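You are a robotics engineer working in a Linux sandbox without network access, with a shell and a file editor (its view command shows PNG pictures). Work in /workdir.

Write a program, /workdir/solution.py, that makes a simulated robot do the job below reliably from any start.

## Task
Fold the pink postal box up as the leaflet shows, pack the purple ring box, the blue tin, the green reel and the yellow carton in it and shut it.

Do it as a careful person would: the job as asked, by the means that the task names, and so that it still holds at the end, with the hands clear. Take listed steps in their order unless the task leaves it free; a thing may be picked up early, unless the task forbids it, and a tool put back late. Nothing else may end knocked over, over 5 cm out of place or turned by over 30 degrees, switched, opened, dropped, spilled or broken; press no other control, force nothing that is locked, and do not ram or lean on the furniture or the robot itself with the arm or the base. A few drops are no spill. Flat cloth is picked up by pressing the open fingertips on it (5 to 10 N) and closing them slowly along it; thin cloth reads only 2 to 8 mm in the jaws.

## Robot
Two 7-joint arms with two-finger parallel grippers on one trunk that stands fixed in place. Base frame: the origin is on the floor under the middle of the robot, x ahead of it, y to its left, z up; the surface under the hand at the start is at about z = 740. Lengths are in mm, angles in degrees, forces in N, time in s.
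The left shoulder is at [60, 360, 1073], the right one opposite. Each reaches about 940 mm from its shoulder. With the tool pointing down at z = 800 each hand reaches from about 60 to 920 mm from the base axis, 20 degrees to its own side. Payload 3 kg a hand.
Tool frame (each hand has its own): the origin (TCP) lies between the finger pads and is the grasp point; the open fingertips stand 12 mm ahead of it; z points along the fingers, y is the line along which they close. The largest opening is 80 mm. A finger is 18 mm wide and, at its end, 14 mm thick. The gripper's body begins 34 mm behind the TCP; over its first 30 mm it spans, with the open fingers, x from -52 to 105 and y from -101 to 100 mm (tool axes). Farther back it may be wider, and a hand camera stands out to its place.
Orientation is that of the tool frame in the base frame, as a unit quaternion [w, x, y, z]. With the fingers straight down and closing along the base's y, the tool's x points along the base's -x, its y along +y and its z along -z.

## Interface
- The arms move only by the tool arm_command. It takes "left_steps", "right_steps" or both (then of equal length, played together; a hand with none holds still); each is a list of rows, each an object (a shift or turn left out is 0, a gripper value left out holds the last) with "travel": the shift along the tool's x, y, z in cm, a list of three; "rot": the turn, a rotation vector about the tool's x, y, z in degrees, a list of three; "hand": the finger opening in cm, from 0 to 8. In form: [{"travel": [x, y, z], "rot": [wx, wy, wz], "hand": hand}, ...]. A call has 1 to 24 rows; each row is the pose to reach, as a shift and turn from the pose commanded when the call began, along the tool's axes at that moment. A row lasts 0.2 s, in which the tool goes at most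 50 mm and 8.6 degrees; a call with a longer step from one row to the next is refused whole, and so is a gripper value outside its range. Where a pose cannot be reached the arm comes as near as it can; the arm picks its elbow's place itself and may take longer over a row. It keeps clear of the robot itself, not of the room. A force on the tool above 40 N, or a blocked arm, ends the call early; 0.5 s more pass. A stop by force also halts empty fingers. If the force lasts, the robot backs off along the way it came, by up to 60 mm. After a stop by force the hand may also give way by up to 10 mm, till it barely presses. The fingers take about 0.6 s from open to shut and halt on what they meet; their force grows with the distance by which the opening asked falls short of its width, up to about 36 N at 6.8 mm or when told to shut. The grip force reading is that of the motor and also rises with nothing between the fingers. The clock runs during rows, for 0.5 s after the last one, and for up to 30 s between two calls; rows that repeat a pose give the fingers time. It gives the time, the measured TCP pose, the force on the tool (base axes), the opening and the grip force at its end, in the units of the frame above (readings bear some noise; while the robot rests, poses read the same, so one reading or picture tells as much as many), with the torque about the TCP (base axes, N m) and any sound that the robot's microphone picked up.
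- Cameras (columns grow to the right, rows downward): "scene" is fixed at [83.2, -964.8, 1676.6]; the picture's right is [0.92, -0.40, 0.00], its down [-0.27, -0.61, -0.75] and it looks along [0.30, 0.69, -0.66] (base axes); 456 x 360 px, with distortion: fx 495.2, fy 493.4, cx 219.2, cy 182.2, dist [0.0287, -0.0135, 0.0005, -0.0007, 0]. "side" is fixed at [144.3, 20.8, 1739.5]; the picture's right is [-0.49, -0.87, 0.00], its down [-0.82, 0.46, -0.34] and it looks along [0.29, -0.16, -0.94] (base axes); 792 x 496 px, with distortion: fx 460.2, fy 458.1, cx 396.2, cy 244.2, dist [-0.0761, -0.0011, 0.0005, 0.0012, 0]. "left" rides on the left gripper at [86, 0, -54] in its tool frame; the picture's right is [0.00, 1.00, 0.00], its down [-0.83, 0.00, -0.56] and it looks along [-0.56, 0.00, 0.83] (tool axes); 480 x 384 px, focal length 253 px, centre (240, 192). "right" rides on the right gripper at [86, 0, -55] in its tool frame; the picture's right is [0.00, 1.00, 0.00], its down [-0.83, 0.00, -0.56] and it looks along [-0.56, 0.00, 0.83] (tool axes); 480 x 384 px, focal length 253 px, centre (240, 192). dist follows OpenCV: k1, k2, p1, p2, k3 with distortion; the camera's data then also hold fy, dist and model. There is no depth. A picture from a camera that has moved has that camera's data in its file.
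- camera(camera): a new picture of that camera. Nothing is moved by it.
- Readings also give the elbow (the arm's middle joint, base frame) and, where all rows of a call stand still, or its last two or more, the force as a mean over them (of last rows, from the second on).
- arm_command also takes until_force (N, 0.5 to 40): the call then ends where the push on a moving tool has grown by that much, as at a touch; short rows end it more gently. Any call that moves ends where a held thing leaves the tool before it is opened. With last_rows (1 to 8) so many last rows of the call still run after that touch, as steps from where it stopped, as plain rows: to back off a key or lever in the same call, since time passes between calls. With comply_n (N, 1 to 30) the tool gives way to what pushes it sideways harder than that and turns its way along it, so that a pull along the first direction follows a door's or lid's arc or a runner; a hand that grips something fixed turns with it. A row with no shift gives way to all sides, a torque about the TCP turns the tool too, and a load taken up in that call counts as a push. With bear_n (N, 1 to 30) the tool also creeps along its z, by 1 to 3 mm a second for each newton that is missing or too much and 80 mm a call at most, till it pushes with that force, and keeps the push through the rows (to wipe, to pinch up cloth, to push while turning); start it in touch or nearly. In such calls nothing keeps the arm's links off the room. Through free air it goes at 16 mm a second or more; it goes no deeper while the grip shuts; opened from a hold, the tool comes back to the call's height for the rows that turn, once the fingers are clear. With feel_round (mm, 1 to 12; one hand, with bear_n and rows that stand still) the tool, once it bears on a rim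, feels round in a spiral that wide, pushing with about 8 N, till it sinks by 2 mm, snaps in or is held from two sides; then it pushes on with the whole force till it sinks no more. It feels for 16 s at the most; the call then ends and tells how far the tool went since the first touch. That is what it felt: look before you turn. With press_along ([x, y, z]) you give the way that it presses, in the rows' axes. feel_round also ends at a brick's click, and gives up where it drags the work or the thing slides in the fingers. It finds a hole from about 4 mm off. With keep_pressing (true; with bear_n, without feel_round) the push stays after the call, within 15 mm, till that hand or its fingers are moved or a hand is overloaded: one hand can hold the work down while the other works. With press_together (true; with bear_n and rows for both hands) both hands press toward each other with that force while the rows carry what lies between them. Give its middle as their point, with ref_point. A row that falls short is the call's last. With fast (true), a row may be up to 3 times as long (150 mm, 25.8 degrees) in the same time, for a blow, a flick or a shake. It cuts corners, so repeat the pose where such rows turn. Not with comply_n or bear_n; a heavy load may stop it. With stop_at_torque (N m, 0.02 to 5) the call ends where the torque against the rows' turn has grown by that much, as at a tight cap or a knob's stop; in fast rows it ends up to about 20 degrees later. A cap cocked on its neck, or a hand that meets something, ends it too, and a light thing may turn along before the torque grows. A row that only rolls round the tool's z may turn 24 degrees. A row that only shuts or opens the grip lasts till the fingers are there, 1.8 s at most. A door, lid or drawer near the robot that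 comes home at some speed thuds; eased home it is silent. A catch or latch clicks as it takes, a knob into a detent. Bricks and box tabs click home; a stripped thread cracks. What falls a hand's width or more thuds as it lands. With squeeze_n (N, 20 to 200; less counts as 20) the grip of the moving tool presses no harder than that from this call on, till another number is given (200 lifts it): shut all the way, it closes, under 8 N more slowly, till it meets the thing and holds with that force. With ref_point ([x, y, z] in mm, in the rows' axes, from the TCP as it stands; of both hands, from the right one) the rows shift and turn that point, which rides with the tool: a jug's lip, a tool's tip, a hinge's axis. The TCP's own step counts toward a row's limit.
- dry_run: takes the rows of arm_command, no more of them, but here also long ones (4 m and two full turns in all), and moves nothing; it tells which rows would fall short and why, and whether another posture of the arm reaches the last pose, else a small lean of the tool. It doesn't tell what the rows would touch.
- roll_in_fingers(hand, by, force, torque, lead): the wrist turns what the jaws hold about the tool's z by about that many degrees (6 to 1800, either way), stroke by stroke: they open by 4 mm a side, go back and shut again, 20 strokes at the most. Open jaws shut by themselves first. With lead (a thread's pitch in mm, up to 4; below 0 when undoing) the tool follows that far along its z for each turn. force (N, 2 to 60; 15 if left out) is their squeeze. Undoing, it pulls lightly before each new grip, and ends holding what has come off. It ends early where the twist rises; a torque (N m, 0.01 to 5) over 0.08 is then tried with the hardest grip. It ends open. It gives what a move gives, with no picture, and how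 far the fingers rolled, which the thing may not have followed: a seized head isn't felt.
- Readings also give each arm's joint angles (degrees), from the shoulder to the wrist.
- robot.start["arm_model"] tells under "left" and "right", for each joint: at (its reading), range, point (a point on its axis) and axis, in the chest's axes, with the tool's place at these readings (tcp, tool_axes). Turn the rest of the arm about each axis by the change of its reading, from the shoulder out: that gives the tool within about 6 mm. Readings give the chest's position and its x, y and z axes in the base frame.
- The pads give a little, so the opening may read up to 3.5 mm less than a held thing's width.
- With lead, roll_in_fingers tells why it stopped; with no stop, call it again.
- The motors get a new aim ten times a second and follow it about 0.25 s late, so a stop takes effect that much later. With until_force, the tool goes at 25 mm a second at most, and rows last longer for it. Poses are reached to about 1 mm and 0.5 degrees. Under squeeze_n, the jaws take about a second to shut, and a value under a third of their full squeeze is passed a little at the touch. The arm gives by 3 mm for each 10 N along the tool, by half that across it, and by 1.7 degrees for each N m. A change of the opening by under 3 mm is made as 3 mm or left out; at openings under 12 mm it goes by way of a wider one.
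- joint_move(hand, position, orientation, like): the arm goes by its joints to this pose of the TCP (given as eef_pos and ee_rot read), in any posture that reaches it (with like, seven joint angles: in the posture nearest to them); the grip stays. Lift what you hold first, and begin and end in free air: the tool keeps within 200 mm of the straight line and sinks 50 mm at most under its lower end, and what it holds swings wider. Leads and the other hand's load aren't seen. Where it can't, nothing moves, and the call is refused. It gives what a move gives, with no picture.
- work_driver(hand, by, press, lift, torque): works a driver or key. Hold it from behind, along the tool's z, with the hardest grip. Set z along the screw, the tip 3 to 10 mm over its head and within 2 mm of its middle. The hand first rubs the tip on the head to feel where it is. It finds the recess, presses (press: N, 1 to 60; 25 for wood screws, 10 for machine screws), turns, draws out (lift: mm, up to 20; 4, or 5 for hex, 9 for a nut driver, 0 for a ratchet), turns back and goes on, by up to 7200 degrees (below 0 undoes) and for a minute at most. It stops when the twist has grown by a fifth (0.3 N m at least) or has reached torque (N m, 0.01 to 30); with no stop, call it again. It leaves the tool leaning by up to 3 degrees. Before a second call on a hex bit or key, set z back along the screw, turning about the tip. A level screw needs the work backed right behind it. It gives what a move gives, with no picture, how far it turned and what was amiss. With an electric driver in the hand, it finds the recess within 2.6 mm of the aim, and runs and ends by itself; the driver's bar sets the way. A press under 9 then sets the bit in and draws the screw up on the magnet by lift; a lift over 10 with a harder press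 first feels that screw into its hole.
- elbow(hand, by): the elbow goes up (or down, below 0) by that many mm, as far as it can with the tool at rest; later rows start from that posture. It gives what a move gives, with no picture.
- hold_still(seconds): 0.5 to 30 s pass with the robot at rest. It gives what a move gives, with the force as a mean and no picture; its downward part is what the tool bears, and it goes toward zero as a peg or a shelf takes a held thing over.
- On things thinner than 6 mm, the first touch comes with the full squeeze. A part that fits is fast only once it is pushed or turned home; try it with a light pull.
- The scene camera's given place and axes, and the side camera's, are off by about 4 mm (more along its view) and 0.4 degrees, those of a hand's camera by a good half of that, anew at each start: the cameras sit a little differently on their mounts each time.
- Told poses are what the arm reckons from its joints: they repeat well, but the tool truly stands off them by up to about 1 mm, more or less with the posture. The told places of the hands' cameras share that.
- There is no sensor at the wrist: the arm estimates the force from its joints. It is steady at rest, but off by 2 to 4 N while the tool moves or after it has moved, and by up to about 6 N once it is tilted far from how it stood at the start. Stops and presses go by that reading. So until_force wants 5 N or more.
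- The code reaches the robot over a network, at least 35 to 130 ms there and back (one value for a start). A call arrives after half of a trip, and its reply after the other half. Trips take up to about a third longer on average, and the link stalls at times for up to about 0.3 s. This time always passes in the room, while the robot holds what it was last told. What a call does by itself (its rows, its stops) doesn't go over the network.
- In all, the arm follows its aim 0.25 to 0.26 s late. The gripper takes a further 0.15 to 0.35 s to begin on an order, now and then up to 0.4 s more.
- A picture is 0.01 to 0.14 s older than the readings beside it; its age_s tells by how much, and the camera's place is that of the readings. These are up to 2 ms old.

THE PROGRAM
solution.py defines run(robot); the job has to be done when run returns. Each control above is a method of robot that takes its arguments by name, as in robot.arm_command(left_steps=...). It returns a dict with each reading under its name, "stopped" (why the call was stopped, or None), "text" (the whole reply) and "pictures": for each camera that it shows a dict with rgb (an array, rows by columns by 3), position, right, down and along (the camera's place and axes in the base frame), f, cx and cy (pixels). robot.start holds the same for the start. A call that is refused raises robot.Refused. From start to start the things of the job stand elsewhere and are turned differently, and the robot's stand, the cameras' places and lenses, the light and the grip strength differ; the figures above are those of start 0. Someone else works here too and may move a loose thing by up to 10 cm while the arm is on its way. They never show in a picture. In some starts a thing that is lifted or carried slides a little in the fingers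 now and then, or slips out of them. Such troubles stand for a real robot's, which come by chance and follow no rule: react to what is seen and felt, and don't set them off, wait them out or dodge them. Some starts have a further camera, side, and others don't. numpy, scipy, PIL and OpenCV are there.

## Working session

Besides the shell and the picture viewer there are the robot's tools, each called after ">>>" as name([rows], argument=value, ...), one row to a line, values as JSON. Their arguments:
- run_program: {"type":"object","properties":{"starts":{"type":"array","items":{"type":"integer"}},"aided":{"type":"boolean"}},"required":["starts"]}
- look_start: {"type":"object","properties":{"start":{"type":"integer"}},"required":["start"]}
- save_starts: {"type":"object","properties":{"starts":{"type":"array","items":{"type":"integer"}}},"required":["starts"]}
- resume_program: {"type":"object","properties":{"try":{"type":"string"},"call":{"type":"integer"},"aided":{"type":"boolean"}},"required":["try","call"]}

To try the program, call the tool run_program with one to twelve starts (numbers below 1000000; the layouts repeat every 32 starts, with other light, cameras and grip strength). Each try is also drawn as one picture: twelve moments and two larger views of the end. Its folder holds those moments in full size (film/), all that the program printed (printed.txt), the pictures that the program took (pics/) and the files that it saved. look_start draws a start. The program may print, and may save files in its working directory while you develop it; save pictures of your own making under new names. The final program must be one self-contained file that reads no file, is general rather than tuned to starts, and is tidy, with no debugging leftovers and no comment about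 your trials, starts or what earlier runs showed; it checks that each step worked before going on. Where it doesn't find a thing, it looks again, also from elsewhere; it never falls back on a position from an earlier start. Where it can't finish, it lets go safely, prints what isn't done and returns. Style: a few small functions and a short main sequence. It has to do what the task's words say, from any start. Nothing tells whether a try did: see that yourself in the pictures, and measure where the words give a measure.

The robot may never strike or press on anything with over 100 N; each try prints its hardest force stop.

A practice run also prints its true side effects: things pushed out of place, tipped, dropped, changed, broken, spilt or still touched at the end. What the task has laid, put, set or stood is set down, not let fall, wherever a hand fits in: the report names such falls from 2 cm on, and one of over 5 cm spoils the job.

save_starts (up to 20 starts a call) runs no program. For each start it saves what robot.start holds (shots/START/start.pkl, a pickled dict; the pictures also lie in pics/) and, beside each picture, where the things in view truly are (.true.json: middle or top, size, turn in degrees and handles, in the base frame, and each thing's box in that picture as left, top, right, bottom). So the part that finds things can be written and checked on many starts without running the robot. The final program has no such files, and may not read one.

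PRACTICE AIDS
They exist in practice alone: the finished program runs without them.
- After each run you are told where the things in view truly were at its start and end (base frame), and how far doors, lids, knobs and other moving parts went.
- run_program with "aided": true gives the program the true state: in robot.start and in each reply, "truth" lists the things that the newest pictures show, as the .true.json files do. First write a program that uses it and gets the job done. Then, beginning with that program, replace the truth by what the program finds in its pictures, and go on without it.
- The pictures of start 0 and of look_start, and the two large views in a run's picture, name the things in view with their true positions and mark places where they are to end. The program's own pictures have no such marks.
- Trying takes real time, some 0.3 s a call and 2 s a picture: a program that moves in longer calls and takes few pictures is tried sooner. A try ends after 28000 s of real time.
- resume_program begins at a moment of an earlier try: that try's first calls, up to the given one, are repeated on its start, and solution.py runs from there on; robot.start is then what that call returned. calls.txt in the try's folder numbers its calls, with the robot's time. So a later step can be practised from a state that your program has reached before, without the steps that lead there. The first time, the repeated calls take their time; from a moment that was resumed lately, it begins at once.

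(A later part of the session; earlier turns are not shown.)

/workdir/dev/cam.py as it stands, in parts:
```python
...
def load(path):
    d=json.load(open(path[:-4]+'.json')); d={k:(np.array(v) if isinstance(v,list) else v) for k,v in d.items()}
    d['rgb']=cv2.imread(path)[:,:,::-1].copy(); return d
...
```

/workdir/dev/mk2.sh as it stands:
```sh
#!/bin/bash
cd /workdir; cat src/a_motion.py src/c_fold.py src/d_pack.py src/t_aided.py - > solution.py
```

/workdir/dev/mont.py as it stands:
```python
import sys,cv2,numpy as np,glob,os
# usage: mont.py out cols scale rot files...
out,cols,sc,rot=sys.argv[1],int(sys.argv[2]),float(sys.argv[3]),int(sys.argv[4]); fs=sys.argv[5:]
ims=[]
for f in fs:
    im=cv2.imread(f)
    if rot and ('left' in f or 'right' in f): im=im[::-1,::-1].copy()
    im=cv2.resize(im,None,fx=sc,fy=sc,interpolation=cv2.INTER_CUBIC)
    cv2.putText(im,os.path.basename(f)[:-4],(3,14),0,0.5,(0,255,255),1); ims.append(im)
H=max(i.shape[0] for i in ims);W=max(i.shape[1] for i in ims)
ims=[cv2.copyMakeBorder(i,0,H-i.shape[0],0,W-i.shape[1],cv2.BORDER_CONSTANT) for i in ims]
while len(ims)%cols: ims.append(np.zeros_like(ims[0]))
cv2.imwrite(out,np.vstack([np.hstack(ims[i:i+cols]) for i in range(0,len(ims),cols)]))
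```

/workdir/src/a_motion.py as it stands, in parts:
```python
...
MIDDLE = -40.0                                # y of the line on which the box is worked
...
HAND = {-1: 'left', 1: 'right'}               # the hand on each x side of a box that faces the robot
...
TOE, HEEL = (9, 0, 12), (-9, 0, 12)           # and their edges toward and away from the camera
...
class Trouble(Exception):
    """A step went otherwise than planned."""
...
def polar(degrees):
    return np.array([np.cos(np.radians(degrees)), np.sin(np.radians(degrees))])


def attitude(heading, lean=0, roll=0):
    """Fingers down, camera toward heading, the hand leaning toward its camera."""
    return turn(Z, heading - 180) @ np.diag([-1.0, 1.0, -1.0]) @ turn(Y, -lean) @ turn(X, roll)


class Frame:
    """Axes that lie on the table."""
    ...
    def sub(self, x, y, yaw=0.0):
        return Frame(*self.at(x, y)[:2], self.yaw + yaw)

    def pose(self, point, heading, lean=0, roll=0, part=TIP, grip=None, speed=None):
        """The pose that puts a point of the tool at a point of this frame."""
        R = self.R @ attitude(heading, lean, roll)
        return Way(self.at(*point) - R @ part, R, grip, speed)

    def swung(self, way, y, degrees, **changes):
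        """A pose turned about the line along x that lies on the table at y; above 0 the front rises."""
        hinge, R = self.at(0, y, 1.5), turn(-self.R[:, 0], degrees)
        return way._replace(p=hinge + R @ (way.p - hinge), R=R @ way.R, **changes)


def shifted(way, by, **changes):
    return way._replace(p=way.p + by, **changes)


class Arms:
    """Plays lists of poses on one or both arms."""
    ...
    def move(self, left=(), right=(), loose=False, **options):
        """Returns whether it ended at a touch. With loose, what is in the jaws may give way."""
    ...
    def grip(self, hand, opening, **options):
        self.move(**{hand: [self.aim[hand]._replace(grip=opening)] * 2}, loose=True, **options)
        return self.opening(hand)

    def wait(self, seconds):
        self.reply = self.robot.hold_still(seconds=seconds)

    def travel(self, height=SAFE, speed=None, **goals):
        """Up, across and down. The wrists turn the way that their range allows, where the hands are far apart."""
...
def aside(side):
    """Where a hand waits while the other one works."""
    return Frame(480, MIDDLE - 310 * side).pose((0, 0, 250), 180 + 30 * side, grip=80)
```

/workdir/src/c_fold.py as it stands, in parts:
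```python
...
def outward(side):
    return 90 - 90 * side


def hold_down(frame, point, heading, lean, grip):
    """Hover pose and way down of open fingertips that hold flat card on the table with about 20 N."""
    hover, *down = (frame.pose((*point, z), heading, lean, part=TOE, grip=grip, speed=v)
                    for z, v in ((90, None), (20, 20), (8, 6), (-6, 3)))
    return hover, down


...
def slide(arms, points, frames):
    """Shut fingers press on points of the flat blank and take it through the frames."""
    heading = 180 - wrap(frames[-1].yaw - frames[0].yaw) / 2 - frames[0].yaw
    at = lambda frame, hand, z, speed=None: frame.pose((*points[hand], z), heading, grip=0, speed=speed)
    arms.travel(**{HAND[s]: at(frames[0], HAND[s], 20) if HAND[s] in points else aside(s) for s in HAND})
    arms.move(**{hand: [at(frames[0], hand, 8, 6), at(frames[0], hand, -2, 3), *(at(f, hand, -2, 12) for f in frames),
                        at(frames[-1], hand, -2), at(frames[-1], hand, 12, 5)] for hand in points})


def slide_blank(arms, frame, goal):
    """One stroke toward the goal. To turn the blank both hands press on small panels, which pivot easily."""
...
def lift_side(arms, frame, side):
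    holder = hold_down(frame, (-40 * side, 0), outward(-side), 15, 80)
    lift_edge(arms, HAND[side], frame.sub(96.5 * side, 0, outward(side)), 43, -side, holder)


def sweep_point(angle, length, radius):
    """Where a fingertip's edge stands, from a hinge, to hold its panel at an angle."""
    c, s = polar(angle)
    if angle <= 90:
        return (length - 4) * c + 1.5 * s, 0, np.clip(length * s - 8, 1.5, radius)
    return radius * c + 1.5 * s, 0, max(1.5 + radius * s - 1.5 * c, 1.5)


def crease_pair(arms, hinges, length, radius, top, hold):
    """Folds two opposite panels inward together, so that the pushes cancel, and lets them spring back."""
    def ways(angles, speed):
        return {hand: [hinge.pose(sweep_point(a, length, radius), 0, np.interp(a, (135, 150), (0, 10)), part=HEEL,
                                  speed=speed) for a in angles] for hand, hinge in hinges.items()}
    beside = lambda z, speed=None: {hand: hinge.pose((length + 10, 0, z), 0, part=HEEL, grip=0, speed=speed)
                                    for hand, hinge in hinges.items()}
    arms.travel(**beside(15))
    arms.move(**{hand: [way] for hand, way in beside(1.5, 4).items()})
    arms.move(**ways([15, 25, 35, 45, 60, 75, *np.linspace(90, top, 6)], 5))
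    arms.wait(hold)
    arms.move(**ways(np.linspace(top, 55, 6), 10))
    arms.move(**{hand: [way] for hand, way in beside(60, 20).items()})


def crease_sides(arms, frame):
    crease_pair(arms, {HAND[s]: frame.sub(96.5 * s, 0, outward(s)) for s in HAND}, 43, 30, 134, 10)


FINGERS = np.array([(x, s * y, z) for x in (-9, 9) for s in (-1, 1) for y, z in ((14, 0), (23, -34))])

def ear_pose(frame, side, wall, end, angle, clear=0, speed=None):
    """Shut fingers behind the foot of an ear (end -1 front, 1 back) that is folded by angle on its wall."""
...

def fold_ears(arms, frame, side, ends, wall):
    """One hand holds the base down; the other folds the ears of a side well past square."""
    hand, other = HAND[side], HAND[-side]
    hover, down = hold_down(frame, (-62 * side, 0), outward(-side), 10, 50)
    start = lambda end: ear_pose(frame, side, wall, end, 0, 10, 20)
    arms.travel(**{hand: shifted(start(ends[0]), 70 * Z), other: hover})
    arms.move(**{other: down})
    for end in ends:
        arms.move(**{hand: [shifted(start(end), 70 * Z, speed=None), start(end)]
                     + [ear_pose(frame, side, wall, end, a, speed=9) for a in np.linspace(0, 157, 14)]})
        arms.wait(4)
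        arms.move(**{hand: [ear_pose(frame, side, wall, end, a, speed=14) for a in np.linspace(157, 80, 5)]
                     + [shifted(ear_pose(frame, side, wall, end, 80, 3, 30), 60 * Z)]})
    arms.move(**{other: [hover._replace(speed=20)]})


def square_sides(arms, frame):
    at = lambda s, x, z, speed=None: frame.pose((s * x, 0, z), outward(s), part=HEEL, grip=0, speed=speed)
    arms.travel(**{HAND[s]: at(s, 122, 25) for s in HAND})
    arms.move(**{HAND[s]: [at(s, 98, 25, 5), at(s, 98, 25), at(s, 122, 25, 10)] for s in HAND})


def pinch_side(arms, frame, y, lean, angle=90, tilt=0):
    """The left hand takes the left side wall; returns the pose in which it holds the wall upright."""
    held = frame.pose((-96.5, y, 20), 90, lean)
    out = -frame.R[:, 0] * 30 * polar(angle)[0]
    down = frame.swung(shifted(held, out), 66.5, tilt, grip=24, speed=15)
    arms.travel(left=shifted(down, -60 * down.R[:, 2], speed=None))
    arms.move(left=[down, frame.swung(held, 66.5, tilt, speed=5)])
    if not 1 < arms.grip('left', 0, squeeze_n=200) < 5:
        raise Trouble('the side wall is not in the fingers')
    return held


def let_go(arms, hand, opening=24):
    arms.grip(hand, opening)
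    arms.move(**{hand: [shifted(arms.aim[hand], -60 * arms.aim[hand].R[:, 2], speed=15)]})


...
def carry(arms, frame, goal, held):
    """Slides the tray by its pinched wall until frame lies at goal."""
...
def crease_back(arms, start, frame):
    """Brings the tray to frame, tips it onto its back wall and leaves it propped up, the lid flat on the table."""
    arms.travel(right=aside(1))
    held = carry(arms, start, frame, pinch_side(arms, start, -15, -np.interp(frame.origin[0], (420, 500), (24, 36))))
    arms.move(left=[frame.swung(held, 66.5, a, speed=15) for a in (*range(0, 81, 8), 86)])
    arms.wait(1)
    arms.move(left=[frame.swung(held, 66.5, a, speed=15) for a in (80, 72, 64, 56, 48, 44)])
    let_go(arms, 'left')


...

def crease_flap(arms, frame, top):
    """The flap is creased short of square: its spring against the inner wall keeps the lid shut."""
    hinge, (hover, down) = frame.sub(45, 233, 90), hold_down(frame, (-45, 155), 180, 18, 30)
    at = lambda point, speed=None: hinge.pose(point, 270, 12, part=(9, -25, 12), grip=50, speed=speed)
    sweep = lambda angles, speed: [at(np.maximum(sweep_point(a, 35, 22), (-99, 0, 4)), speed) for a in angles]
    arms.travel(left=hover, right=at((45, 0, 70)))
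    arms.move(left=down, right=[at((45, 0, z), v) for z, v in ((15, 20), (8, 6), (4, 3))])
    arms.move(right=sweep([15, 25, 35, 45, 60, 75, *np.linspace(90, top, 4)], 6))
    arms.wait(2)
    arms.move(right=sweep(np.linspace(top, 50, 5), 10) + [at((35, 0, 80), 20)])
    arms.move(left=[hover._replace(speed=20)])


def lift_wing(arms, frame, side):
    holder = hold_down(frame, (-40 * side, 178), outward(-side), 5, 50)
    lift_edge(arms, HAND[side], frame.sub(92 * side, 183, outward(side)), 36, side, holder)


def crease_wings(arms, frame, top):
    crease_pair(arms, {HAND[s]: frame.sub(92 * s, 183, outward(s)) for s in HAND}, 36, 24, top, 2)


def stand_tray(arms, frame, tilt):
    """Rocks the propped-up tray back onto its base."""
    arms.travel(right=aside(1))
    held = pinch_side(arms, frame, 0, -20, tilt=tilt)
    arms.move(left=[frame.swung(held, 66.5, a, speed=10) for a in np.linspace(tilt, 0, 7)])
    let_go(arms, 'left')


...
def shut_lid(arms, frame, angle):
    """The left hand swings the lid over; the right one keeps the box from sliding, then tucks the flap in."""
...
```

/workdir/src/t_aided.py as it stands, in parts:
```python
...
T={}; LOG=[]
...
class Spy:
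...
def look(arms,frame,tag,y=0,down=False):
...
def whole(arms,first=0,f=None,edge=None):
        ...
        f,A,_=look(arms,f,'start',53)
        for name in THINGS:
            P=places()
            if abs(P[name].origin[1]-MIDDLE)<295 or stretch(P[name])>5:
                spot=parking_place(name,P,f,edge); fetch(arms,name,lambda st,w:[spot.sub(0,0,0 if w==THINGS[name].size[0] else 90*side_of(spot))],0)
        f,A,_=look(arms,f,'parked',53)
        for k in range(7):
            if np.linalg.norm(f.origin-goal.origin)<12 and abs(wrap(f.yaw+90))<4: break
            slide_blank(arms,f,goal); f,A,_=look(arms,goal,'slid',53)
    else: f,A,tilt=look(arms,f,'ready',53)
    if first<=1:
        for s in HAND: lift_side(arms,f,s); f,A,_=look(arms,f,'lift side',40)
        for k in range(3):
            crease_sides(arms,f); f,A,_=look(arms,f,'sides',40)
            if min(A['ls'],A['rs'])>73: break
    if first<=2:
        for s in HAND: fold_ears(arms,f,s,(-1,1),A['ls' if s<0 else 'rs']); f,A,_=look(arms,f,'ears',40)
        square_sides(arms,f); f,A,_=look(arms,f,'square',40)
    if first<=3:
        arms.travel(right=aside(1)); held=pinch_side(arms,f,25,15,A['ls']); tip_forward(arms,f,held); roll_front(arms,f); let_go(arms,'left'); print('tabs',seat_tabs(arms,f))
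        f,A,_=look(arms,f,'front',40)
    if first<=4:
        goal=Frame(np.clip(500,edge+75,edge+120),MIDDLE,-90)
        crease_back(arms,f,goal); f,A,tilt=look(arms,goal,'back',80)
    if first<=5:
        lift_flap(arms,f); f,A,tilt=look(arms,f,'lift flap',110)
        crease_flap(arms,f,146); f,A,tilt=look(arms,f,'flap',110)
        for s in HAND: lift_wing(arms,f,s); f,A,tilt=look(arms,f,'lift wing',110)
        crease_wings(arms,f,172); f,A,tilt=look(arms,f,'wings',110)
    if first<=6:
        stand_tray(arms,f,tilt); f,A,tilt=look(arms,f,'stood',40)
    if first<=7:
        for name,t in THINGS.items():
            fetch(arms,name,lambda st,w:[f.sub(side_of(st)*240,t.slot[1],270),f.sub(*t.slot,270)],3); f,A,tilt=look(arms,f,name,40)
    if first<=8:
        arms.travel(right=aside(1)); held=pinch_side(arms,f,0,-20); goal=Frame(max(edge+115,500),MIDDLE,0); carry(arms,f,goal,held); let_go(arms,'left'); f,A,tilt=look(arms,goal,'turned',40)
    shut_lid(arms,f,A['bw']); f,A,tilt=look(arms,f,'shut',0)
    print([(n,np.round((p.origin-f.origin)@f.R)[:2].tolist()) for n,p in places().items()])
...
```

```bash
cd /workdir; python3 - <<'E'
s=open('src/c_fold.py').read()
s=s.replace("""[at(frames[0], hand, 8, 6), at(frames[0], hand, -2, 3), *(at(f, hand, -2, 12) for f in frames),
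                        at(frames[-1], hand, -2), at(frames[-1], hand, 12, 5)]""","""[at(frames[0], hand, 8, 6), at(frames[0], hand, 0, 3), *(at(f, hand, 0, 9) for f in frames),
                        at(frames[-1], hand, 0), at(frames[-1], hand, 12, 5)]""")
a=s.index('def crease_pair'); b=s.index('def crease_sides')
s=s[:a]+'''def crease_pair(arms, hinges, length, radius, top, hold):
    """Raises two opposite panels together, then folds each one far inward while the other hand backs the box."""
    def sweep(hand, angles, speed):
        return [hinges[hand].pose(sweep_point(a, length, radius), 0, np.interp(a, (135, 150), (0, 10)), part=HEEL,
                                  speed=speed) for a in angles]
    at = lambda hand, x, z, speed=None: hinges[hand].pose((x, 0, z), 0, part=HEEL, grip=0, speed=speed)
    arms.travel(**{hand: at(hand, length + 10, 15) for hand in hinges})
    arms.move(**{hand: [at(hand, length + 10, 1.5, 4), *sweep(hand, range(15, 91, 15), 5)] for hand in hinges})
    for hand, other in (('left', 'right'), ('right', 'left')):
        arms.move(**{hand: sweep(hand, [90], 6), other: [at(other, 1.5, 3, 6)]})
        arms.move(**{hand: sweep(hand, np.linspace(90, top, 6), 5)})
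        arms.wait(hold)
        arms.move(**{hand: sweep(hand, np.linspace(top, 90, 4), 10)})
    arms.move(**{hand: [at(hand, 25, 25, 8), at(hand, 30, 60, 20)] for hand in hinges})


'''+s[b:]
a=s.index('def fold_ears'); b=s.index('def square_sides')
s=s[:a]+'''def fold_ears(arms, frame, side, ends, walls):
    """One hand holds the box by the opposite wall; the other folds the ears of a side well past square."""
    hand, at = HAND[side], lambda *pose: ear_pose(frame, side, walls[side], *pose)
    arms.travel(**{hand: shifted(at(ends[0], 0, 10), 70 * Z)})
    pinch_side(arms, frame, -side, 0, 0, walls[-side])
    for end in ends:
        arms.move(**{hand: [shifted(at(end, 0, 10), 70 * Z), at(end, 0, 10, 20),
                            *(at(end, a, 0, 9) for a in np.linspace(0, 157, 14))]})
        arms.wait(4)
        arms.move(**{hand: [*(at(end, a, 0, 14) for a in np.linspace(157, 80, 5)), shifted(at(end, 80, 3, 30), 60 * Z)]})
    let_go(arms, HAND[-side])


'''+s[b:]
a=s.index('def pinch_side'); b=s.index('def let_go')
s=s[:a]+'''def pinch_side(arms, frame, side, y, lean, angle=90, tilt=0):
    """A hand takes its side wall, which stands at angle; returns the pose in which it holds the wall upright."""
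    hand, held = HAND[side], frame.pose((96.5 * side, y, 20), 90, lean)
    down = frame.swung(shifted(held, frame.R[:, 0] * side * 30 * polar(angle)[0]), 66.5, tilt, grip=24, speed=15)
    arms.travel(**{hand: shifted(down, -60 * down.R[:, 2], speed=None)})
    arms.move(**{hand: [down, frame.swung(held, 66.5, tilt, speed=5)]})
    if not 1 < arms.grip(hand, 0, squeeze_n=200) < 5:
        raise Trouble('the side wall is not in the fingers')
    return held


'''+s[b:]
s=s.replace("pinch_side(arms, start, -15,","pinch_side(arms, start, -1, -15,").replace("pinch_side(arms, frame, 0, -20","pinch_side(arms, frame, -1, 0, -20")
open('src/c_fold.py','w').write(s)
s=open('src/t_aided.py').read()
s=s.replace("pinch_side(arms,f,25,15","pinch_side(arms,f,-1,25,15").replace("pinch_side(arms,f,0,-20)","pinch_side(arms,f,-1,0,-20)")
s=s.replace("A['ls' if s<0 else 'rs'])","{-1:A['ls'],1:A['rs']})")
s=s.replace("""            slide_blank(arms,f,goal); f,A,_=look(arms,goal,'slid',53)""","""            try: slide_blank(arms,f,goal)
            except Trouble as e: print('slide trouble')
            f,A,_=look(arms,goal,'slid',53)""")
s=s.replace("""    if first<=1:
        for s in HAND: lift_side(arms,f,s); f,A,_=look(arms,f,'lift side',40)
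""","""    if first<=1:
        for s in HAND: lift_side(arms,f,s); f,A,_=look(arms,f,'lift side',40)
    if first<=1.5:
""")
open('src/t_aided.py','w').write(s)
E
cat > dev/res.sh <<'E'
#!/bin/bash
# usage: res.sh first edge  -> solution that resumes the aided pipeline at a stage
cd /workdir; dev/mk2.sh <<EOF
def run(robot):
    arms=Arms(Spy(robot)); arms.robot.camera(camera='scene')
    try: whole(arms,$1,Frame(*T['box']['centre'][:2],T['box']['yaw']),$2)
    except Trouble as e:
        import traceback; print('TROUBLE',e,[(x.name,x.lineno) for x in traceback.extract_tb(e.__traceback__)][1:]); arms.robot.camera(camera='scene')
EOF
E
chmod +x dev/res.sh; dev/res.sh 1.5 350
```

```text
(no output)
```

>>> resume_program(try="064_start16", call=76, aided=true)

```text
start 16: the program ran to its end; ended at 180 s after 8 calls; force stops 1, the hardest at 48 N; side effects: postal right side is still touched; postal left side is still touched; picture: runs/066_start16/film.png
truly, at the start (base frame, mm): pink postal box middle [537.0, -146.0, 741.0], turned -94.0 degrees; purple ring box middle [636.0, 58.0, 755.0], turned 116.0 degrees; pink postal box inside top [538.0, -146.0, 743.0], turned -94.0 degrees; blue tin middle [612.0, 184.0, 751.0], turned 28.0 degrees; green reel middle [546.0, -335.0, 750.0], turned -8.0 degrees; yellow carton middle [645.0, -336.0, 751.0], turned -37.0 degrees; pink postal box right front ear middle [438.0, -257.0, 741.0], turned to -0.0 degrees (shut 90.0, open 0.0); pink postal box right side middle [528.0, -264.0, 741.0], turned to 0.0 degrees (shut 90.0, open 0.0); pink postal box front wall middle [448.0, -140.0, 741.0], turned to -0.0 degrees (shut 90.0, open 0.0); pink postal box wall top middle [424.0, -138.0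, 741.0], turned to -0.0 degrees (shut 90.0, open 0.0); pink postal box inner wall middle [399.0, -136.0, 741.0], turned to 0.0 degrees (shut 90.0, open 0.0); pink postal box right back ear middle [615.0, -270.0, 741.0], turned to 0.0 degrees (shut 90.0, open 0.0); pink postal box left side middle [545.0, -28.0, 741.0], turned to 0.0 degrees (shut 90.0, open 0.0); pink postal box back wall middle [625.0, -153.0, 741.0], turned to -0.0 degrees (shut 90.0, open 0.0); pink postal box left back ear middle [633.0, -35.0, 741.0], turned to 0.0 degrees (shut 90.0, open 0.0); pink postal box left front ear middle [455.0, -22.0, 741.0], turned to -0.0 degrees (shut 90.0, open 0.0)
truly, at the end (base frame, mm): pink postal box middle [528.0, -34.0, 742.0], turned -89.0 degrees; purple ring box middle [520.0, 285.0, 755.0], turned 90.0 degrees; pink postal box inside top [530.0, -34.0, 743.0], turned -89.0 degrees; blue tin middle [620.0, 345.0, 751.0], turned 30.0 degrees; green reel middle [546.0, -335.0, 750.0], turned -8.0 degrees; yellow carton middle [645.0, -336.0, 751.0], turned -37.0 degrees; pink postal box right side middle [530.0, -135.0, 763.0], turned to 75.9 degrees (shut 90.0, open 0.0); pink postal box left side middle [527.0, 60.0, 763.0], turned to 97.2 degrees (shut 90.0, open 0.0); pink postal box left front ear middle [436.0, 59.0, 763.0], turned to 0.0 degrees (shut 90.0, open 0.0); pink postal box right front ear middle [439.0, -137.0, 762.0], turned to 0.0 degrees (shut 90.0, open 0.0); pink postal box right back ear middle [617.0, -134.0, 762.0], turned to 0.0 degrees (shut 90.0, open 0.0); pink postal box left back ear middle [614.0, 62.0, 763.0], turned to 0.0 degrees (shut 90.0, open 0.0); pink postal box front wall middle [440.0, -35.0, 742.0], turned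 to 0.0 degrees (shut 90.0, open 0.0); pink postal box back wall middle [616.0, -32.0, 741.0], turned to -0.0 degrees (shut 90.0, open 0.0); pink postal box wall top middle [415.0, -35.0, 742.0], turned to -0.0 degrees (shut 90.0, open 0.0); pink postal box inner wall middle [391.0, -36.0, 742.0], turned to -0.0 degrees (shut 90.0, open 0.0)
truly, parts that move: pink postal box right front ear turns from 90 (shut) to 0 (open) degrees: -0 at the start, -0 to -0 on the way, 0 at the end; pink postal box right side turns from 90 (shut) to 0 (open) degrees: 0 at the start, 0 to 76.4 on the way, 75.9 at the end; pink postal box front wall turns from 90 (shut) to 0 (open) degrees: -0 at the start, -0 to -0 on the way, 0 at the end; pink postal box wall top turns from 90 (shut) to 0 (open) degrees: -0 at the start, -0 to -0 on the way, -0 at the end; pink postal box inner wall turns from 90 (shut) to 0 (open) degrees: 0 at the start, 0 to 0 on the way, -0 at the end; pink postal box right back ear turns from 90 (shut) to 0 (open) degrees: 0 at the start, 0 to 0.1 on the way, 0 at the end; pink postal box left side turns from 90 (shut) to 0 (open) degrees: 0 at the start, 0 to 101 on the way, 97.2 at the end; pink postal box back wall turns from 90 (shut) to 0 (open) degrees: -0 at the start, -0 to -0 on the way, -0 at the end
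#4 ready 524 -41 -90 0 ls23 rs22
 #7 stopped in row 5 (right hand): the force on the tool passed its limit at 48 N (the readings are from after the stop); the commanded pose is now the me
TROUBLE stopped in row 5 (right hand): the force on the tool passed its limit at 48 N (the readings are from after the stop); the commanded pose is now the measured one [('whole', 559), ('crease_sides', 252), ('crease_pair', 244), ('move', 129)]
```

```bash
cd /workdir
python3 - <<'E'
s=open('src/c_fold.py').read()
a=s.index('def crease_pair'); b=s.index('FINGERS =')
s=s[:a]+'''def crease(arms, side, holder, finger, length, radius, top, hold):
    """While the other hand holds the box down, a finger sweeps a lifted panel to top, and lets it spring back."""
    hand, other, (hover, down) = HAND[side], HAND[-side], holder
    sweep = lambda angles, speed: [finger(sweep_point(a, length, radius), a, speed) for a in angles]
    arms.travel(**{hand: finger((length + 10, 0, 70), 0, None), other: hover})
    arms.move(**{hand: [finger((length + 10, 0, z), 0, v) for z, v in ((15, 20), (8, 6), (1.5, 3))], other: down})
    arms.move(**{hand: sweep([15, 25, 35, 45, 60, 75, *np.linspace(90, top, 5)], 5)})
    arms.wait(hold)
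    arms.move(**{hand: sweep(np.linspace(top, 50, 6), 10) + [finger((length + 5, 0, 80), 0, 20)]})
    arms.move(**{other: [hover._replace(speed=20)]})


def heel_at(hinge):
    return lambda point, angle, speed: hinge.pose(point, 0, np.interp(angle, (135, 150), (0, 10)), 0, HEEL, 0, speed)


def crease_side(arms, frame, side, top):
    holder = hold_down(frame, (-62 * side, 0), outward(-side), 10, 60)
    crease(arms, side, holder, heel_at(frame.sub(96.5 * side, 0, outward(side))), 43, 30, top, 10)


'''+s[b:]
a=s.index('def crease_flap'); b=s.index('def lift_wing')
s=s[:a]+'''def crease_flap(arms, frame, top):
    """The flap is creased short of square: its spring against the inner wall keeps the lid shut."""
    hinge = frame.sub(45, 233, 90)
    pad = lambda point, _, speed: hinge.pose(np.maximum(point, (-99, 0, 4)), 270, 12, 0, (9, -25, 12), 50, speed)
    crease(arms, 1, hold_down(frame, (-45, 155), 180, 18, 30), pad, 35, 22, top, 2)


'''+s[b:]
a=s.index('def crease_wings'); b=s.index('def stand_tray')
s=s[:a]+'''def crease_wing(arms, frame, side, top):
    holder = hold_down(frame, (-45 * side, 178), outward(-side), 8, 50)
    crease(arms, side, holder, heel_at(frame.sub(92 * side, 183, outward(side))), 36, 24, top, 2)


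'''+s[b:]
open('src/c_fold.py','w').write(s)
s=open('src/t_aided.py').read()
s=s.replace("""        for k in range(3):
            crease_sides(arms,f); f,A,_=look(arms,f,'sides',40)
            if min(A['ls'],A['rs'])>73: break
""","""        for s in HAND: crease_side(arms,f,s,134); f,A,_=look(arms,f,'side',40)
""")
s=s.replace("crease_wings(arms,f,172); f,A,tilt=look(arms,f,'wings',110)","for s in HAND: crease_wing(arms,f,s,172); f,A,tilt=look(arms,f,'wing',110)")
open('src/t_aided.py','w').write(s)
E
dev/res.sh 1.5 350
```

```text
(no output)
```

>>> resume_program(try="064_start16", call=76, aided=true)

```text
start 16: the program ran to its end; ended at 265 s after 33 calls; force stops 0; side effects: postal right side is still touched; picture: runs/067_start16/film.png
truly, at the start (base frame, mm): pink postal box middle [537.0, -146.0, 741.0], turned -94.0 degrees; purple ring box middle [636.0, 58.0, 755.0], turned 116.0 degrees; pink postal box inside top [538.0, -146.0, 743.0], turned -94.0 degrees; blue tin middle [612.0, 184.0, 751.0], turned 28.0 degrees; green reel middle [546.0, -335.0, 750.0], turned -8.0 degrees; yellow carton middle [645.0, -336.0, 751.0], turned -37.0 degrees; pink postal box right front ear middle [438.0, -257.0, 741.0], turned to -0.0 degrees (shut 90.0, open 0.0); pink postal box right side middle [528.0, -264.0, 741.0], turned to 0.0 degrees (shut 90.0, open 0.0); pink postal box front wall middle [448.0, -140.0, 741.0], turned to -0.0 degrees (shut 90.0, open 0.0); pink postal box wall top middle [424.0, -138.0, 741.0], turned to -0.0 degrees (shut 90.0, open 0.0); pink postal box inner wall middle [399.0, -136.0, 741.0], turned to 0.0 degrees (shut 90.0, open 0.0); pink postal box right back ear middle [615.0, -270.0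, 741.0], turned to 0.0 degrees (shut 90.0, open 0.0); pink postal box left side middle [545.0, -28.0, 741.0], turned to 0.0 degrees (shut 90.0, open 0.0); pink postal box back wall middle [625.0, -153.0, 741.0], turned to -0.0 degrees (shut 90.0, open 0.0); pink postal box left back ear middle [633.0, -35.0, 741.0], turned to 0.0 degrees (shut 90.0, open 0.0); pink postal box left front ear middle [455.0, -22.0, 741.0], turned to -0.0 degrees (shut 90.0, open 0.0)
truly, at the end (base frame, mm): pink postal box middle [525.0, -42.0, 742.0], turned -90.0 degrees; purple ring box middle [520.0, 285.0, 755.0], turned 90.0 degrees; pink postal box inside top [527.0, -42.0, 743.0], turned -90.0 degrees; blue tin middle [620.0, 345.0, 751.0], turned 30.0 degrees; green reel middle [546.0, -335.0, 750.0], turned -8.0 degrees; yellow carton middle [645.0, -336.0, 751.0], turned -37.0 degrees; pink postal box right side middle [525.0, -138.0, 763.0], turned to 89.8 degrees (shut 90.0, open 0.0); pink postal box left front ear middle [462.0, 35.0, 770.0], turned to 89.0 degrees (shut 90.0, open 0.0); pink postal box right back ear middle [613.0, -139.0, 763.0], turned to 0.0 degrees (shut 90.0, open 0.0); pink postal box right front ear middle [435.0, -138.0, 763.0], turned to 0.0 degrees (shut 90.0, open 0.0); pink postal box front wall middle [437.0, -42.0, 742.0], turned to 0.0 degrees (shut 90.0, open 0.0); pink postal box wall top middle [412.0, -42.0, 742.0], turned to 0.0 degrees (shut 90.0, open 0.0); pink postal box left side middle [525.0, 61.0, 762.0], turned to 72.5 degrees (shut 90.0, open 0.0); pink postal box inner wall middle [388.0, -42.0, 742.0], turned to 0.0 degrees (shut 90.0, open 0.0); pink postal box back wall middle [614.0, -42.0, 742.0], turned to -0.0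 degrees (shut 90.0, open 0.0); pink postal box right lid wing middle [699.0, -150.0, 742.0], turned to 0.0 degrees (shut 90.0, open 0.0)
truly, parts that move: pink postal box right front ear turns from 90 (shut) to 0 (open) degrees: -0 at the start, -0 to -0 on the way, 0 at the end; pink postal box right side turns from 90 (shut) to 0 (open) degrees: 0 at the start, 0 to 131.6 on the way, 89.8 at the end; pink postal box front wall turns from 90 (shut) to 0 (open) degrees: -0 at the start, -0 to -0 on the way, 0 at the end; pink postal box wall top turns from 90 (shut) to 0 (open) degrees: -0 at the start, -0 to -0 on the way, 0 at the end; pink postal box inner wall turns from 90 (shut) to 0 (open) degrees: 0 at the start, 0 to 0 on the way, 0 at the end; pink postal box right back ear turns from 90 (shut) to 0 (open) degrees: 0 at the start, 0 to 0 on the way, 0 at the end; pink postal box left side turns from 90 (shut) to 0 (open) degrees: 0 at the start, 0 to 132.7 on the way, 72.5 at the end; pink postal box back wall turns from 90 (shut) to 0 (open) degrees: -0 at the start, -0 to -0 on the way, -0 at the end
#4 ready 524 -41 -90 0 ls23 rs22
#14 side 525 -41 -90 0 ls78
#24 side 525 -41 -90 0 rs78
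 #32 left hand out of reach, approached as far as the arm can: row 14 (row 14: the arm would meet the other arm; short by 5.0 mm and 0.0 degrees)
TROUBLE a pose is out of reach [('whole', 556), ('fold_ears', 282), ('move', 131)]
```

```bash
cd /workdir; python3 - <<'E'
s=open('src/c_fold.py').read()
a=s.index('def pinch_side'); b=s.index('def let_go')
s=s[:a]+'''def pinch_side(arms, frame, side, y, lean, angle=90, tilt=0, splay=0):
    """A hand takes its side wall, which stands at angle; returns the pose in which it holds it, splayed by splay."""
    hand = HAND[side]
    held = frame.pose((side * (96.5 + 18.5 * polar(splay)[1]), y, 20), 90, lean, -side * splay)
    out = frame.R[:, 0] * side * 30 * polar(angle + splay)[0]
    down = frame.swung(shifted(held, out), 66.5, tilt, grip=24, speed=15)
    arms.travel(**{hand: shifted(down, -60 * down.R[:, 2], speed=None)})
    arms.move(**{hand: [down, frame.swung(held, 66.5, tilt, speed=5)]})
    if not 1 < arms.grip(hand, 0, squeeze_n=200) < 5:
        raise Trouble('the side wall is not in the fingers')
    return held


'''+s[b:]
s=s.replace("pinch_side(arms, frame, -side, 0, 0, walls[-side])","pinch_side(arms, frame, -side, 0, 0, walls[-side], splay=12)")
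s=s.replace("""shifted(at(end, 80, 3, 30), 60 * Z)]})""","""shifted(at(end, 80, 3, 30), frame.R @ (40 * side, 0, 60))]})""")
open('src/c_fold.py','w').write(s)
exec(open('src/a_motion.py').read())
for side in (-1,1): print(side, -attitude(90,0,-side*12)[:,2])
E
dev/res.sh 2 350
```

```text
-1 [2.07911691e-01 4.61656692e-17 9.78147601e-01]
1 [-2.07911691e-01 -4.61656692e-17  9.78147601e-01]
```

```bash
cd /workdir; sed -i 's/90, lean, -side \* splay)/90, lean, side * splay)/' src/c_fold.py; dev/res.sh 2 350; sed -n 97,103p runs/067_start16/calls.txt
```

```text
97 231.7 s arm_command
98 234.7 s arm_command
99 234.7 s camera
100 234.8 s camera
101 240.9 s arm_command
102 246.3 s arm_command
103 248.0 s arm_command
```

>>> resume_program(try="067_start16", call=100, aided=true)

```text
start 16: the program ran to its end; ended at 824 s after 230 calls; force stops 0; side effects: none; picture: runs/068_start16/film.png
truly, at the start (base frame, mm): pink postal box middle [537.0, -146.0, 741.0], turned -94.0 degrees; purple ring box middle [636.0, 58.0, 755.0], turned 116.0 degrees; pink postal box inside top [538.0, -146.0, 743.0], turned -94.0 degrees; blue tin middle [612.0, 184.0, 751.0], turned 28.0 degrees; green reel middle [546.0, -335.0, 750.0], turned -8.0 degrees; yellow carton middle [645.0, -336.0, 751.0], turned -37.0 degrees; pink postal box right front ear middle [438.0, -257.0, 741.0], turned to -0.0 degrees (shut 90.0, open 0.0); pink postal box right side middle [528.0, -264.0, 741.0], turned to 0.0 degrees (shut 90.0, open 0.0); pink postal box front wall middle [448.0, -140.0, 741.0], turned to -0.0 degrees (shut 90.0, open 0.0); pink postal box wall top middle [424.0, -138.0, 741.0], turned to -0.0 degrees (shut 90.0, open 0.0); pink postal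 box inner wall middle [399.0, -136.0, 741.0], turned to 0.0 degrees (shut 90.0, open 0.0); pink postal box right back ear middle [615.0, -270.0, 741.0], turned to 0.0 degrees (shut 90.0, open 0.0); pink postal box left side middle [545.0, -28.0, 741.0], turned to 0.0 degrees (shut 90.0, open 0.0); pink postal box back wall middle [625.0, -153.0, 741.0], turned to -0.0 degrees (shut 90.0, open 0.0); pink postal box left back ear middle [633.0, -35.0, 741.0], turned to 0.0 degrees (shut 90.0, open 0.0); pink postal box left front ear middle [455.0, -22.0, 741.0], turned to -0.0 degrees (shut 90.0, open 0.0)
truly, at the end (base frame, mm): pink postal box middle [502.0, -42.0, 741.0], turned 0.0 degrees; purple ring box middle [467.0, -64.0, 758.0], turned -180.0 degrees; pink postal box inside top [502.0, -40.0, 743.0], turned 0.0 degrees; blue tin middle [466.0, -16.0, 754.0], turned 135.0 degrees; green reel middle [540.0, -19.0, 753.0], turned 74.0 degrees; yellow carton middle [540.0, -66.0, 754.0], turned 0.0 degrees; pink postal box lid flap middle [502.0, -3.0, 890.0], turned to 82.6 degrees (shut 90.0, open 0.0); pink postal box lid middle [502.0, 33.0, 834.0], turned to 55.3 degrees (shut 90.0, open 0.0); pink postal box left lid wing middle [411.0, 16.0, 832.0], turned to 94.2 degrees (shut 90.0, open 0.0); pink postal box wall top middle [502.0, -106.0, 785.0], turned to 84.2 degrees (shut 90.0, open 0.0); pink postal box right lid wing middle [592.0, 17.0, 832.0], turned to 96.7 degrees (shut 90.0, open 0.0); pink postal box left front ear middle [432.0, -106.0, 763.0], turned to 89.5 degrees (shut 90.0, open 0.0); pink postal box left back ear middle [430.0, 21.0, 763.0], turned to 88.7 degrees (shut 90.0, open 0.0); pink postal box front wall middle [502.0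, -109.0, 763.0], turned to 89.3 degrees (shut 90.0, open 0.0); pink postal box inner wall middle [502.0, -102.0, 764.0], turned to 94.8 degrees (shut 90.0, open 0.0); pink postal box back wall middle [502.0, 38.0, 759.0], turned to 52.0 degrees (shut 90.0, open 0.0)
truly, parts that move: pink postal box right front ear turns from 90 (shut) to 0 (open) degrees: -0 at the start, -0 to 152.9 on the way, 89.5 at the end; pink postal box right side turns from 90 (shut) to 0 (open) degrees: 0 at the start, 0 to 131.6 on the way, 88.9 at the end; pink postal box front wall turns from 90 (shut) to 0 (open) degrees: -0 at the start, -0 to 90.6 on the way, 89.3 at the end; pink postal box wall top turns from 90 (shut) to 0 (open) degrees: -0 at the start, -0 to 84.2 on the way, 84.2 at the end; pink postal box inner wall turns from 90 (shut) to 0 (open) degrees: 0 at the start, 0 to 109.4 on the way, 94.8 at the end; pink postal box right back ear turns from 90 (shut) to 0 (open) degrees: 0 at the start, 0 to 154.5 on the way, 88.5 at the end; pink postal box left side turns from 90 (shut) to 0 (open) degrees: 0 at the start, 0 to 132.7 on the way, 89.6 at the end; pink postal box back wall turns from 90 (shut) to 0 (open) degrees: -0 at the start, -0.2 to 90.6 on the way, 52 at the end
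#4 ready 525 -41 -90 0 ls78 rs78
#22 ears 525 -42 -90 0 lbe89 lfe88 ls74
#40 ears 525 -42 -90 0 ls78 rbe89 rfe88 rs73
#45 square 525 -42 -90 0 rs78
 #59 heard: click, click
tabs True
#66 front 525 -43 -90 0 fw89 iw95 ls90 rs89 wt84
#79 back 474 -40 -90 36 bw36
#88 lift flap 473 -38 -90 36 lf22
#97 flap 472 -38 -91 36 lf82
#106 lift wing 474 -38 -91 36 llw17
#115 lift wing 474 -37 -91 36 rlw15
#124 wing 474 -37 -91 36 llw94
#133 wing 474 -37 -91 36 rlw97
#143 stood 474 -38 -91 0 
#159 ring box 474 -38 -91 0 
#175 tin 474 -38 -91 0 
#191 reel 474 -38 -91 0 
#207 carton 474 -38 -91 0 
#217 turned 501 -40 0 0 
#230 shut 502 -42 0 0 bw52 lid55
[('ring box', [-35.0, -22.0]), ('tin', [-36.0, 26.0]), ('reel', [38.0, 23.0]), ('carton', [38.0, -24.0])]
```

```bash
cd /workdir
tail -18 runs/068_start16/calls.txt; ls runs/068_start16/film; ls runs/068_start16/pics | tail -5
```

```text
313 778.5 s arm_command
314 779.9 s arm_command
315 784.6 s arm_command
316 784.6 s camera
317 784.7 s camera
318 788.6 s arm_command
319 790.6 s arm_command
320 795.9 s arm_command
321 798.3 s arm_command
322 802.2 s arm_command
323 804.0 s arm_command
324 806.3 s arm_command
325 808.5 s arm_command
326 817.0 s hold_still
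327 820.1 s arm_command
328 823.7 s arm_command
329 823.7 s camera
330 823.8 s camera
00_168s.png
01_208s.png
02_235s.png
03_280s.png
04_315s.png
05_370s.png
06_412s.png
07_491s.png
08_549s.png
09_643s.png
10_716s.png
11_824s.png
367_right.png
380_left.json
380_left.png
381_right.json
381_right.png
```

View /workdir/runs/068_start16/film.png

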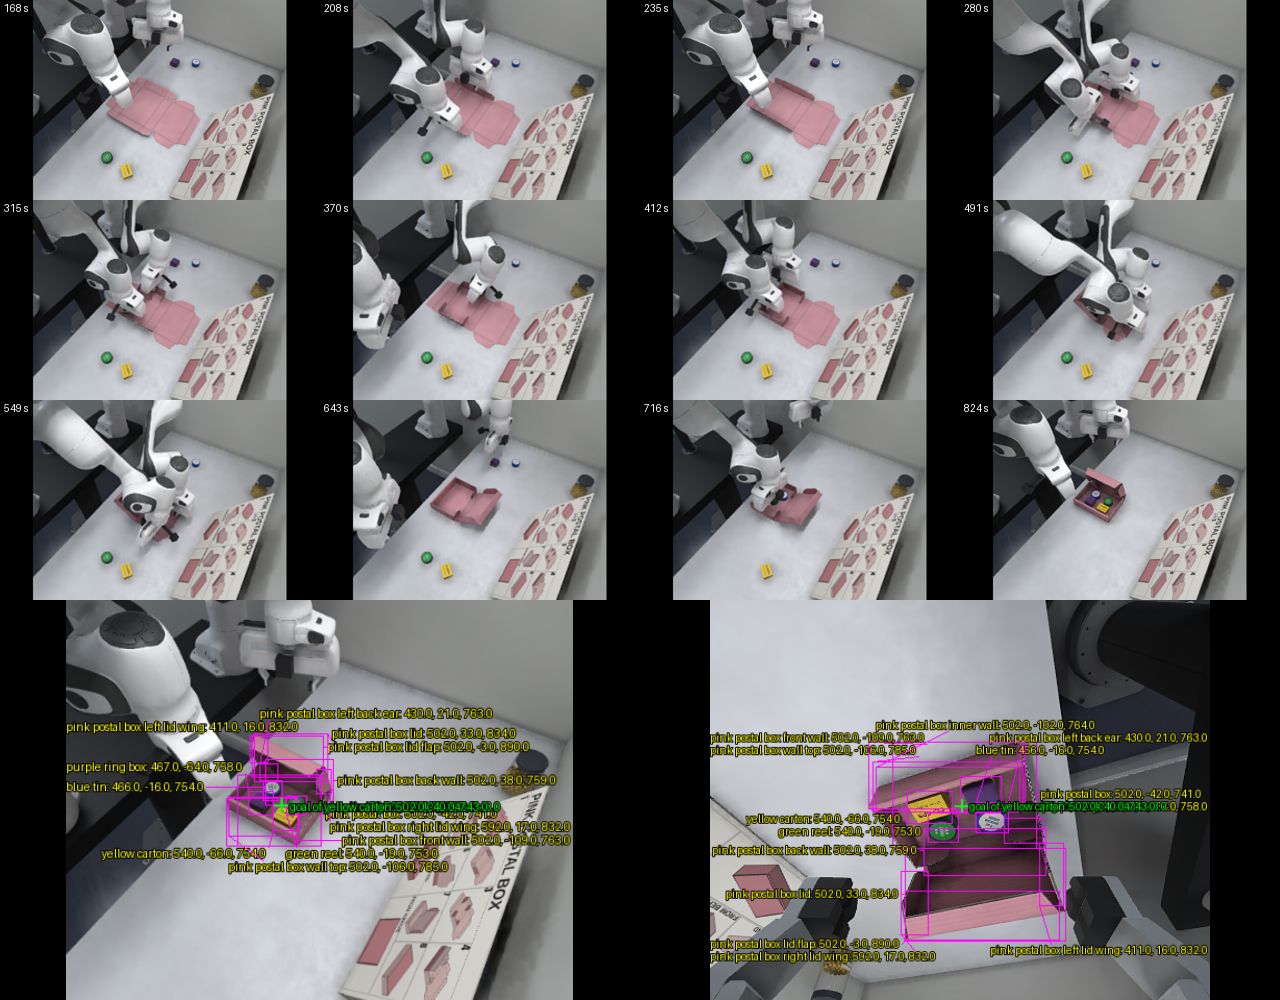

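```bash
cd /workdir; dev/mk2.sh <<'E'
def run(robot):
    arms=Arms(Spy(robot)); arms.robot.camera(camera='scene')
    f,A,tilt=look(arms,Frame(*T['box']['centre'][:2],T['box']['yaw']),'ready',110)
    crease_flap(arms,f,118); f,A,tilt=look(arms,f,'flap',110)
    for s in HAND: lift_wing(arms,f,s)
    for s in HAND: crease_wing(arms,f,s,168)
    f,A,tilt=look(arms,f,'wing',110)
    stand_tray(arms,f,tilt); f,A,tilt=look(arms,f,'stood',40)
    arms.travel(right=aside(1)); held=pinch_side(arms,f,-1,0,-20); goal=Frame(500,MIDDLE,0); carry(arms,f,goal,held); let_go(arms,'left'); f,A,tilt=look(arms,goal,'turned',40)
    shut_lid(arms,f,A['bw']); f,A,tilt=look(arms,f,'shut',0)
    for k in range(3): arms.wait(10); arms.robot.camera(camera='left'); arms.robot.camera(camera='right'); print([T[n]['now'] for n in ('lid','back wall','lid flap')])
E
```

```text
(no output)
```

>>> resume_program(try="068_start16", call=188, aided=true)

```text
start 16: the program crashed; ended at 594 s after 38 calls; force stops 0; side effects: none; picture: runs/069_start16/film.png
truly, at the start (base frame, mm): pink postal box middle [537.0, -146.0, 741.0], turned -94.0 degrees; purple ring box middle [636.0, 58.0, 755.0], turned 116.0 degrees; pink postal box inside top [538.0, -146.0, 743.0], turned -94.0 degrees; blue tin middle [612.0, 184.0, 751.0], turned 28.0 degrees; green reel middle [546.0, -335.0, 750.0], turned -8.0 degrees; yellow carton middle [645.0, -336.0, 751.0], turned -37.0 degrees; pink postal box right front ear middle [438.0, -257.0, 741.0], turned to -0.0 degrees (shut 90.0, open 0.0); pink postal box right side middle [528.0, -264.0, 741.0], turned to 0.0 degrees (shut 90.0, open 0.0); pink postal box front wall middle [448.0, -140.0, 741.0], turned to -0.0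 degrees (shut 90.0, open 0.0); pink postal box wall top middle [424.0, -138.0, 741.0], turned to -0.0 degrees (shut 90.0, open 0.0); pink postal box inner wall middle [399.0, -136.0, 741.0], turned to 0.0 degrees (shut 90.0, open 0.0); pink postal box right back ear middle [615.0, -270.0, 741.0], turned to 0.0 degrees (shut 90.0, open 0.0); pink postal box left side middle [545.0, -28.0, 741.0], turned to 0.0 degrees (shut 90.0, open 0.0); pink postal box back wall middle [625.0, -153.0, 741.0], turned to -0.0 degrees (shut 90.0, open 0.0); pink postal box left back ear middle [633.0, -35.0, 741.0], turned to 0.0 degrees (shut 90.0, open 0.0); pink postal box left front ear middle [455.0, -22.0, 741.0], turned to -0.0 degrees (shut 90.0, open 0.0)
truly, at the end (base frame, mm): pink postal box middle [487.0, -38.0, 781.0], turned -91.0 degrees; purple ring box middle [520.0, 285.0, 755.0], turned 90.0 degrees; pink postal box inside top [490.0, -38.0, 781.0], turned -91.0 degrees; blue tin middle [620.0, 345.0, 751.0], turned 30.0 degrees; green reel middle [546.0, -335.0, 750.0], turned -8.0 degrees; yellow carton middle [645.0, -336.0, 751.0], turned -37.0 degrees; pink postal box left front ear middle [449.0, 32.0, 835.0], turned to 89.6 degrees (shut 90.0, open 0.0); pink postal box left side middle [501.0, 59.0, 798.0], turned to 90.4 degrees (shut 90.0, open 0.0); pink postal box right side middle [499.0, -135.0, 798.0], turned to 88.9 degrees (shut 90.0, open 0.0); pink postal box wall top middle [461.0, -37.0, 853.0], turned to 84.2 degrees (shut 90.0, open 0.0); pink postal box right front ear middle [448.0, -107.0, 836.0], turned to 89.5 degrees (shut 90.0, open 0.0); pink postal box inner wall middle [452.0, -37.0, 834.0], turned to 94.8 degrees (shut 90.0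, open 0.0); pink postal box front wall middle [446.0, -37.0, 837.0], turned to 89.3 degrees (shut 90.0, open 0.0); pink postal box left back ear middle [552.0, 34.0, 760.0], turned to 88.2 degrees (shut 90.0, open 0.0); pink postal box right back ear middle [551.0, -111.0, 761.0], turned to 88.5 degrees (shut 90.0, open 0.0); pink postal box left lid wing middle [650.0, 52.0, 757.0], turned to 90.7 degrees (shut 90.0, open 0.0)
truly, parts that move: pink postal box right front ear turns from 90 (shut) to 0 (open) degrees: -0 at the start, -0 to 152.9 on the way, 89.5 at the end; pink postal box right side turns from 90 (shut) to 0 (open) degrees: 0 at the start, 0 to 88.9 on the way, 88.9 at the end; pink postal box front wall turns from 90 (shut) to 0 (open) degrees: -0 at the start, -0 to 90.6 on the way, 89.3 at the end; pink postal box wall top turns from 90 (shut) to 0 (open) degrees: -0 at the start, -0 to 84.2 on the way, 84.2 at the end; pink postal box inner wall turns from 90 (shut) to 0 (open) degrees: 0 at the start, 0 to 109.4 on the way, 94.8 at the end; pink postal box right back ear turns from 90 (shut) to 0 (open) degrees: 0 at the start, 0 to 154.5 on the way, 88.5 at the end; pink postal box left side turns from 90 (shut) to 0 (open) degrees: 0 at the start, 0 to 90.4 on the way, 90.4 at the end; pink postal box back wall turns from 90 (shut) to 0 (open) degrees: -0 at the start, -0.2 to 84.1 on the way, 36 at the end
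#4 ready 473 -38 -90 36 fw89 iw95 lbe88 lfe90 ls90 rbe88 rfe90 rs89 wt84
#13 flap 472 -38 -90 36 bw36 lf59
 #38 the left forearm leant on something, up to 85 N | stopped in row 8 (left hand): the arm was blocked; the commanded pose is now the measured one
Traceback (most recent call last):
  File "solution.py", line 592, in run
    f,A,tilt=look(arms,f,'wing',110)
             ~~~~^^^^^^^^^^^^^^^^^^^
  File "solution.py", line 501, in look
    arms.travel(**{HAND[s]:look_pose(frame,s,y) for s in HAND}); n0=arms.robot.n
    ~~~~~~~~~~~^^^^^^^^^^^^^^^^^^^^^^^^^^^^^^^^^^^^^^^^^^^^^^^^
  File "solution.py", line 152, in travel
    self.move(**ways)
    ~~~~~~~~~^^^^^^^^
  File "solution.py", line 129, in move
    raise Trouble(stop)
<run_path>.Trouble: stopped in row 8 (left hand): the arm was blocked; the commanded pose is now the measured one
```

```bash
cd /workdir; ls runs/069_start16/film; python3 dev/mont.py pics/m.png 2 1.4 0 $(ls runs/069_start16/film/1*.png | tail -4) ; python3 - <<'E'
import pickle,numpy as np
s=pickle.load(open('/workdir/shots/0/start.pkl','rb'))
for h in ('left','right'):
    m=s['arm_model'][h]
    print(h, m.keys() if hasattr(m,'keys') else type(m))
    print(m)
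E
```

```text
00_235s.png
01_263s.png
02_280s.png
03_315s.png
04_331s.png
05_370s.png
06_391s.png
07_436s.png
08_463s.png
09_508s.png
10_536s.png
11_594s.png
left dict_keys(['at', 'range', 'point', 'axis', 'slides', 'tcp', 'tool_axes'])
{'at': [13.32, 12.59, 4.42, 117.26, -1.26, 50.19, 18.44], 'range': [[-164.0, 164.0], [-99.0, 99.0], [-164.0, 164.0], [6.0, 174.0], [-164.0, 164.0], [-33.0, 179.0], [-209.0, 119.0]], 'point': [[60.0, 360.0, 0.0], [60.0, 360.0, 0.0], [127.0, 344.1, 308.4], [203.7, 319.4, 290.5], [534.2, 211.1, 108.1], [534.2, 211.1, 108.1], [617.7, 183.3, 1.1]], 'axis': [[0.0, 0.0, -1.0], [0.2304, 0.9731, 0.0], [-0.212, 0.0502, -0.976], [0.303, 0.9528, -0.0168], [-0.7288, 0.2431, 0.6401], [0.3164, 0.9486, 0.0], [-0.0002, 0.0001, 1.0]], 'slides': [False, False, False, False, False, False, False], 'tcp': [617.7, 183.3, -98.9], 'tool_axes': [[-1.0, 0.0001, -0.0002], [0.0001, 1.0, -0.0001], [0.0002, -0.0001, -1.0]]}
right dict_keys(['at', 'range', 'point', 'axis', 'slides', 'tcp', 'tool_axes'])
{'at': [7.22, -15.98, 9.0, 138.72, 2.99, 57.22, 14.36], 'range': [[-164.0, 164.0], [-99.0, 99.0], [-164.0, 164.0], [6.0, 174.0], [-164.0, 164.0], [-33.0, 179.0], [-209.0, 119.0]], 'point': [[60.0, -360.0, 0.0], [60.0, -360.0, 0.0], [-26.3, -370.9, 303.8], [49.8, -348.3, 326.2], [404.6, -253.6, 186.9], [404.6, -253.6, 186.9], [489.6, -231.9, 79.7]], 'axis': [[0.0, 0.0, 1.0], [-0.1257, 0.9921, 0.0], [-0.2731, -0.0346, 0.9614], [-0.2734, 0.9609, -0.0431], [0.8138, 0.2072, -0.543], [-0.2463, 0.9692, 0.0007], [-0.0021, 0.0002, -1.0]], 'slides': [False, False, False, False, False, False, False], 'tcp': [489.4, -231.9, -20.3], 'tool_axes': [[-1.0, 0.0018, 0.0021], [0.0018, 1.0, 0.0002], [-0.0021, 0.0002, -1.0]]}
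```

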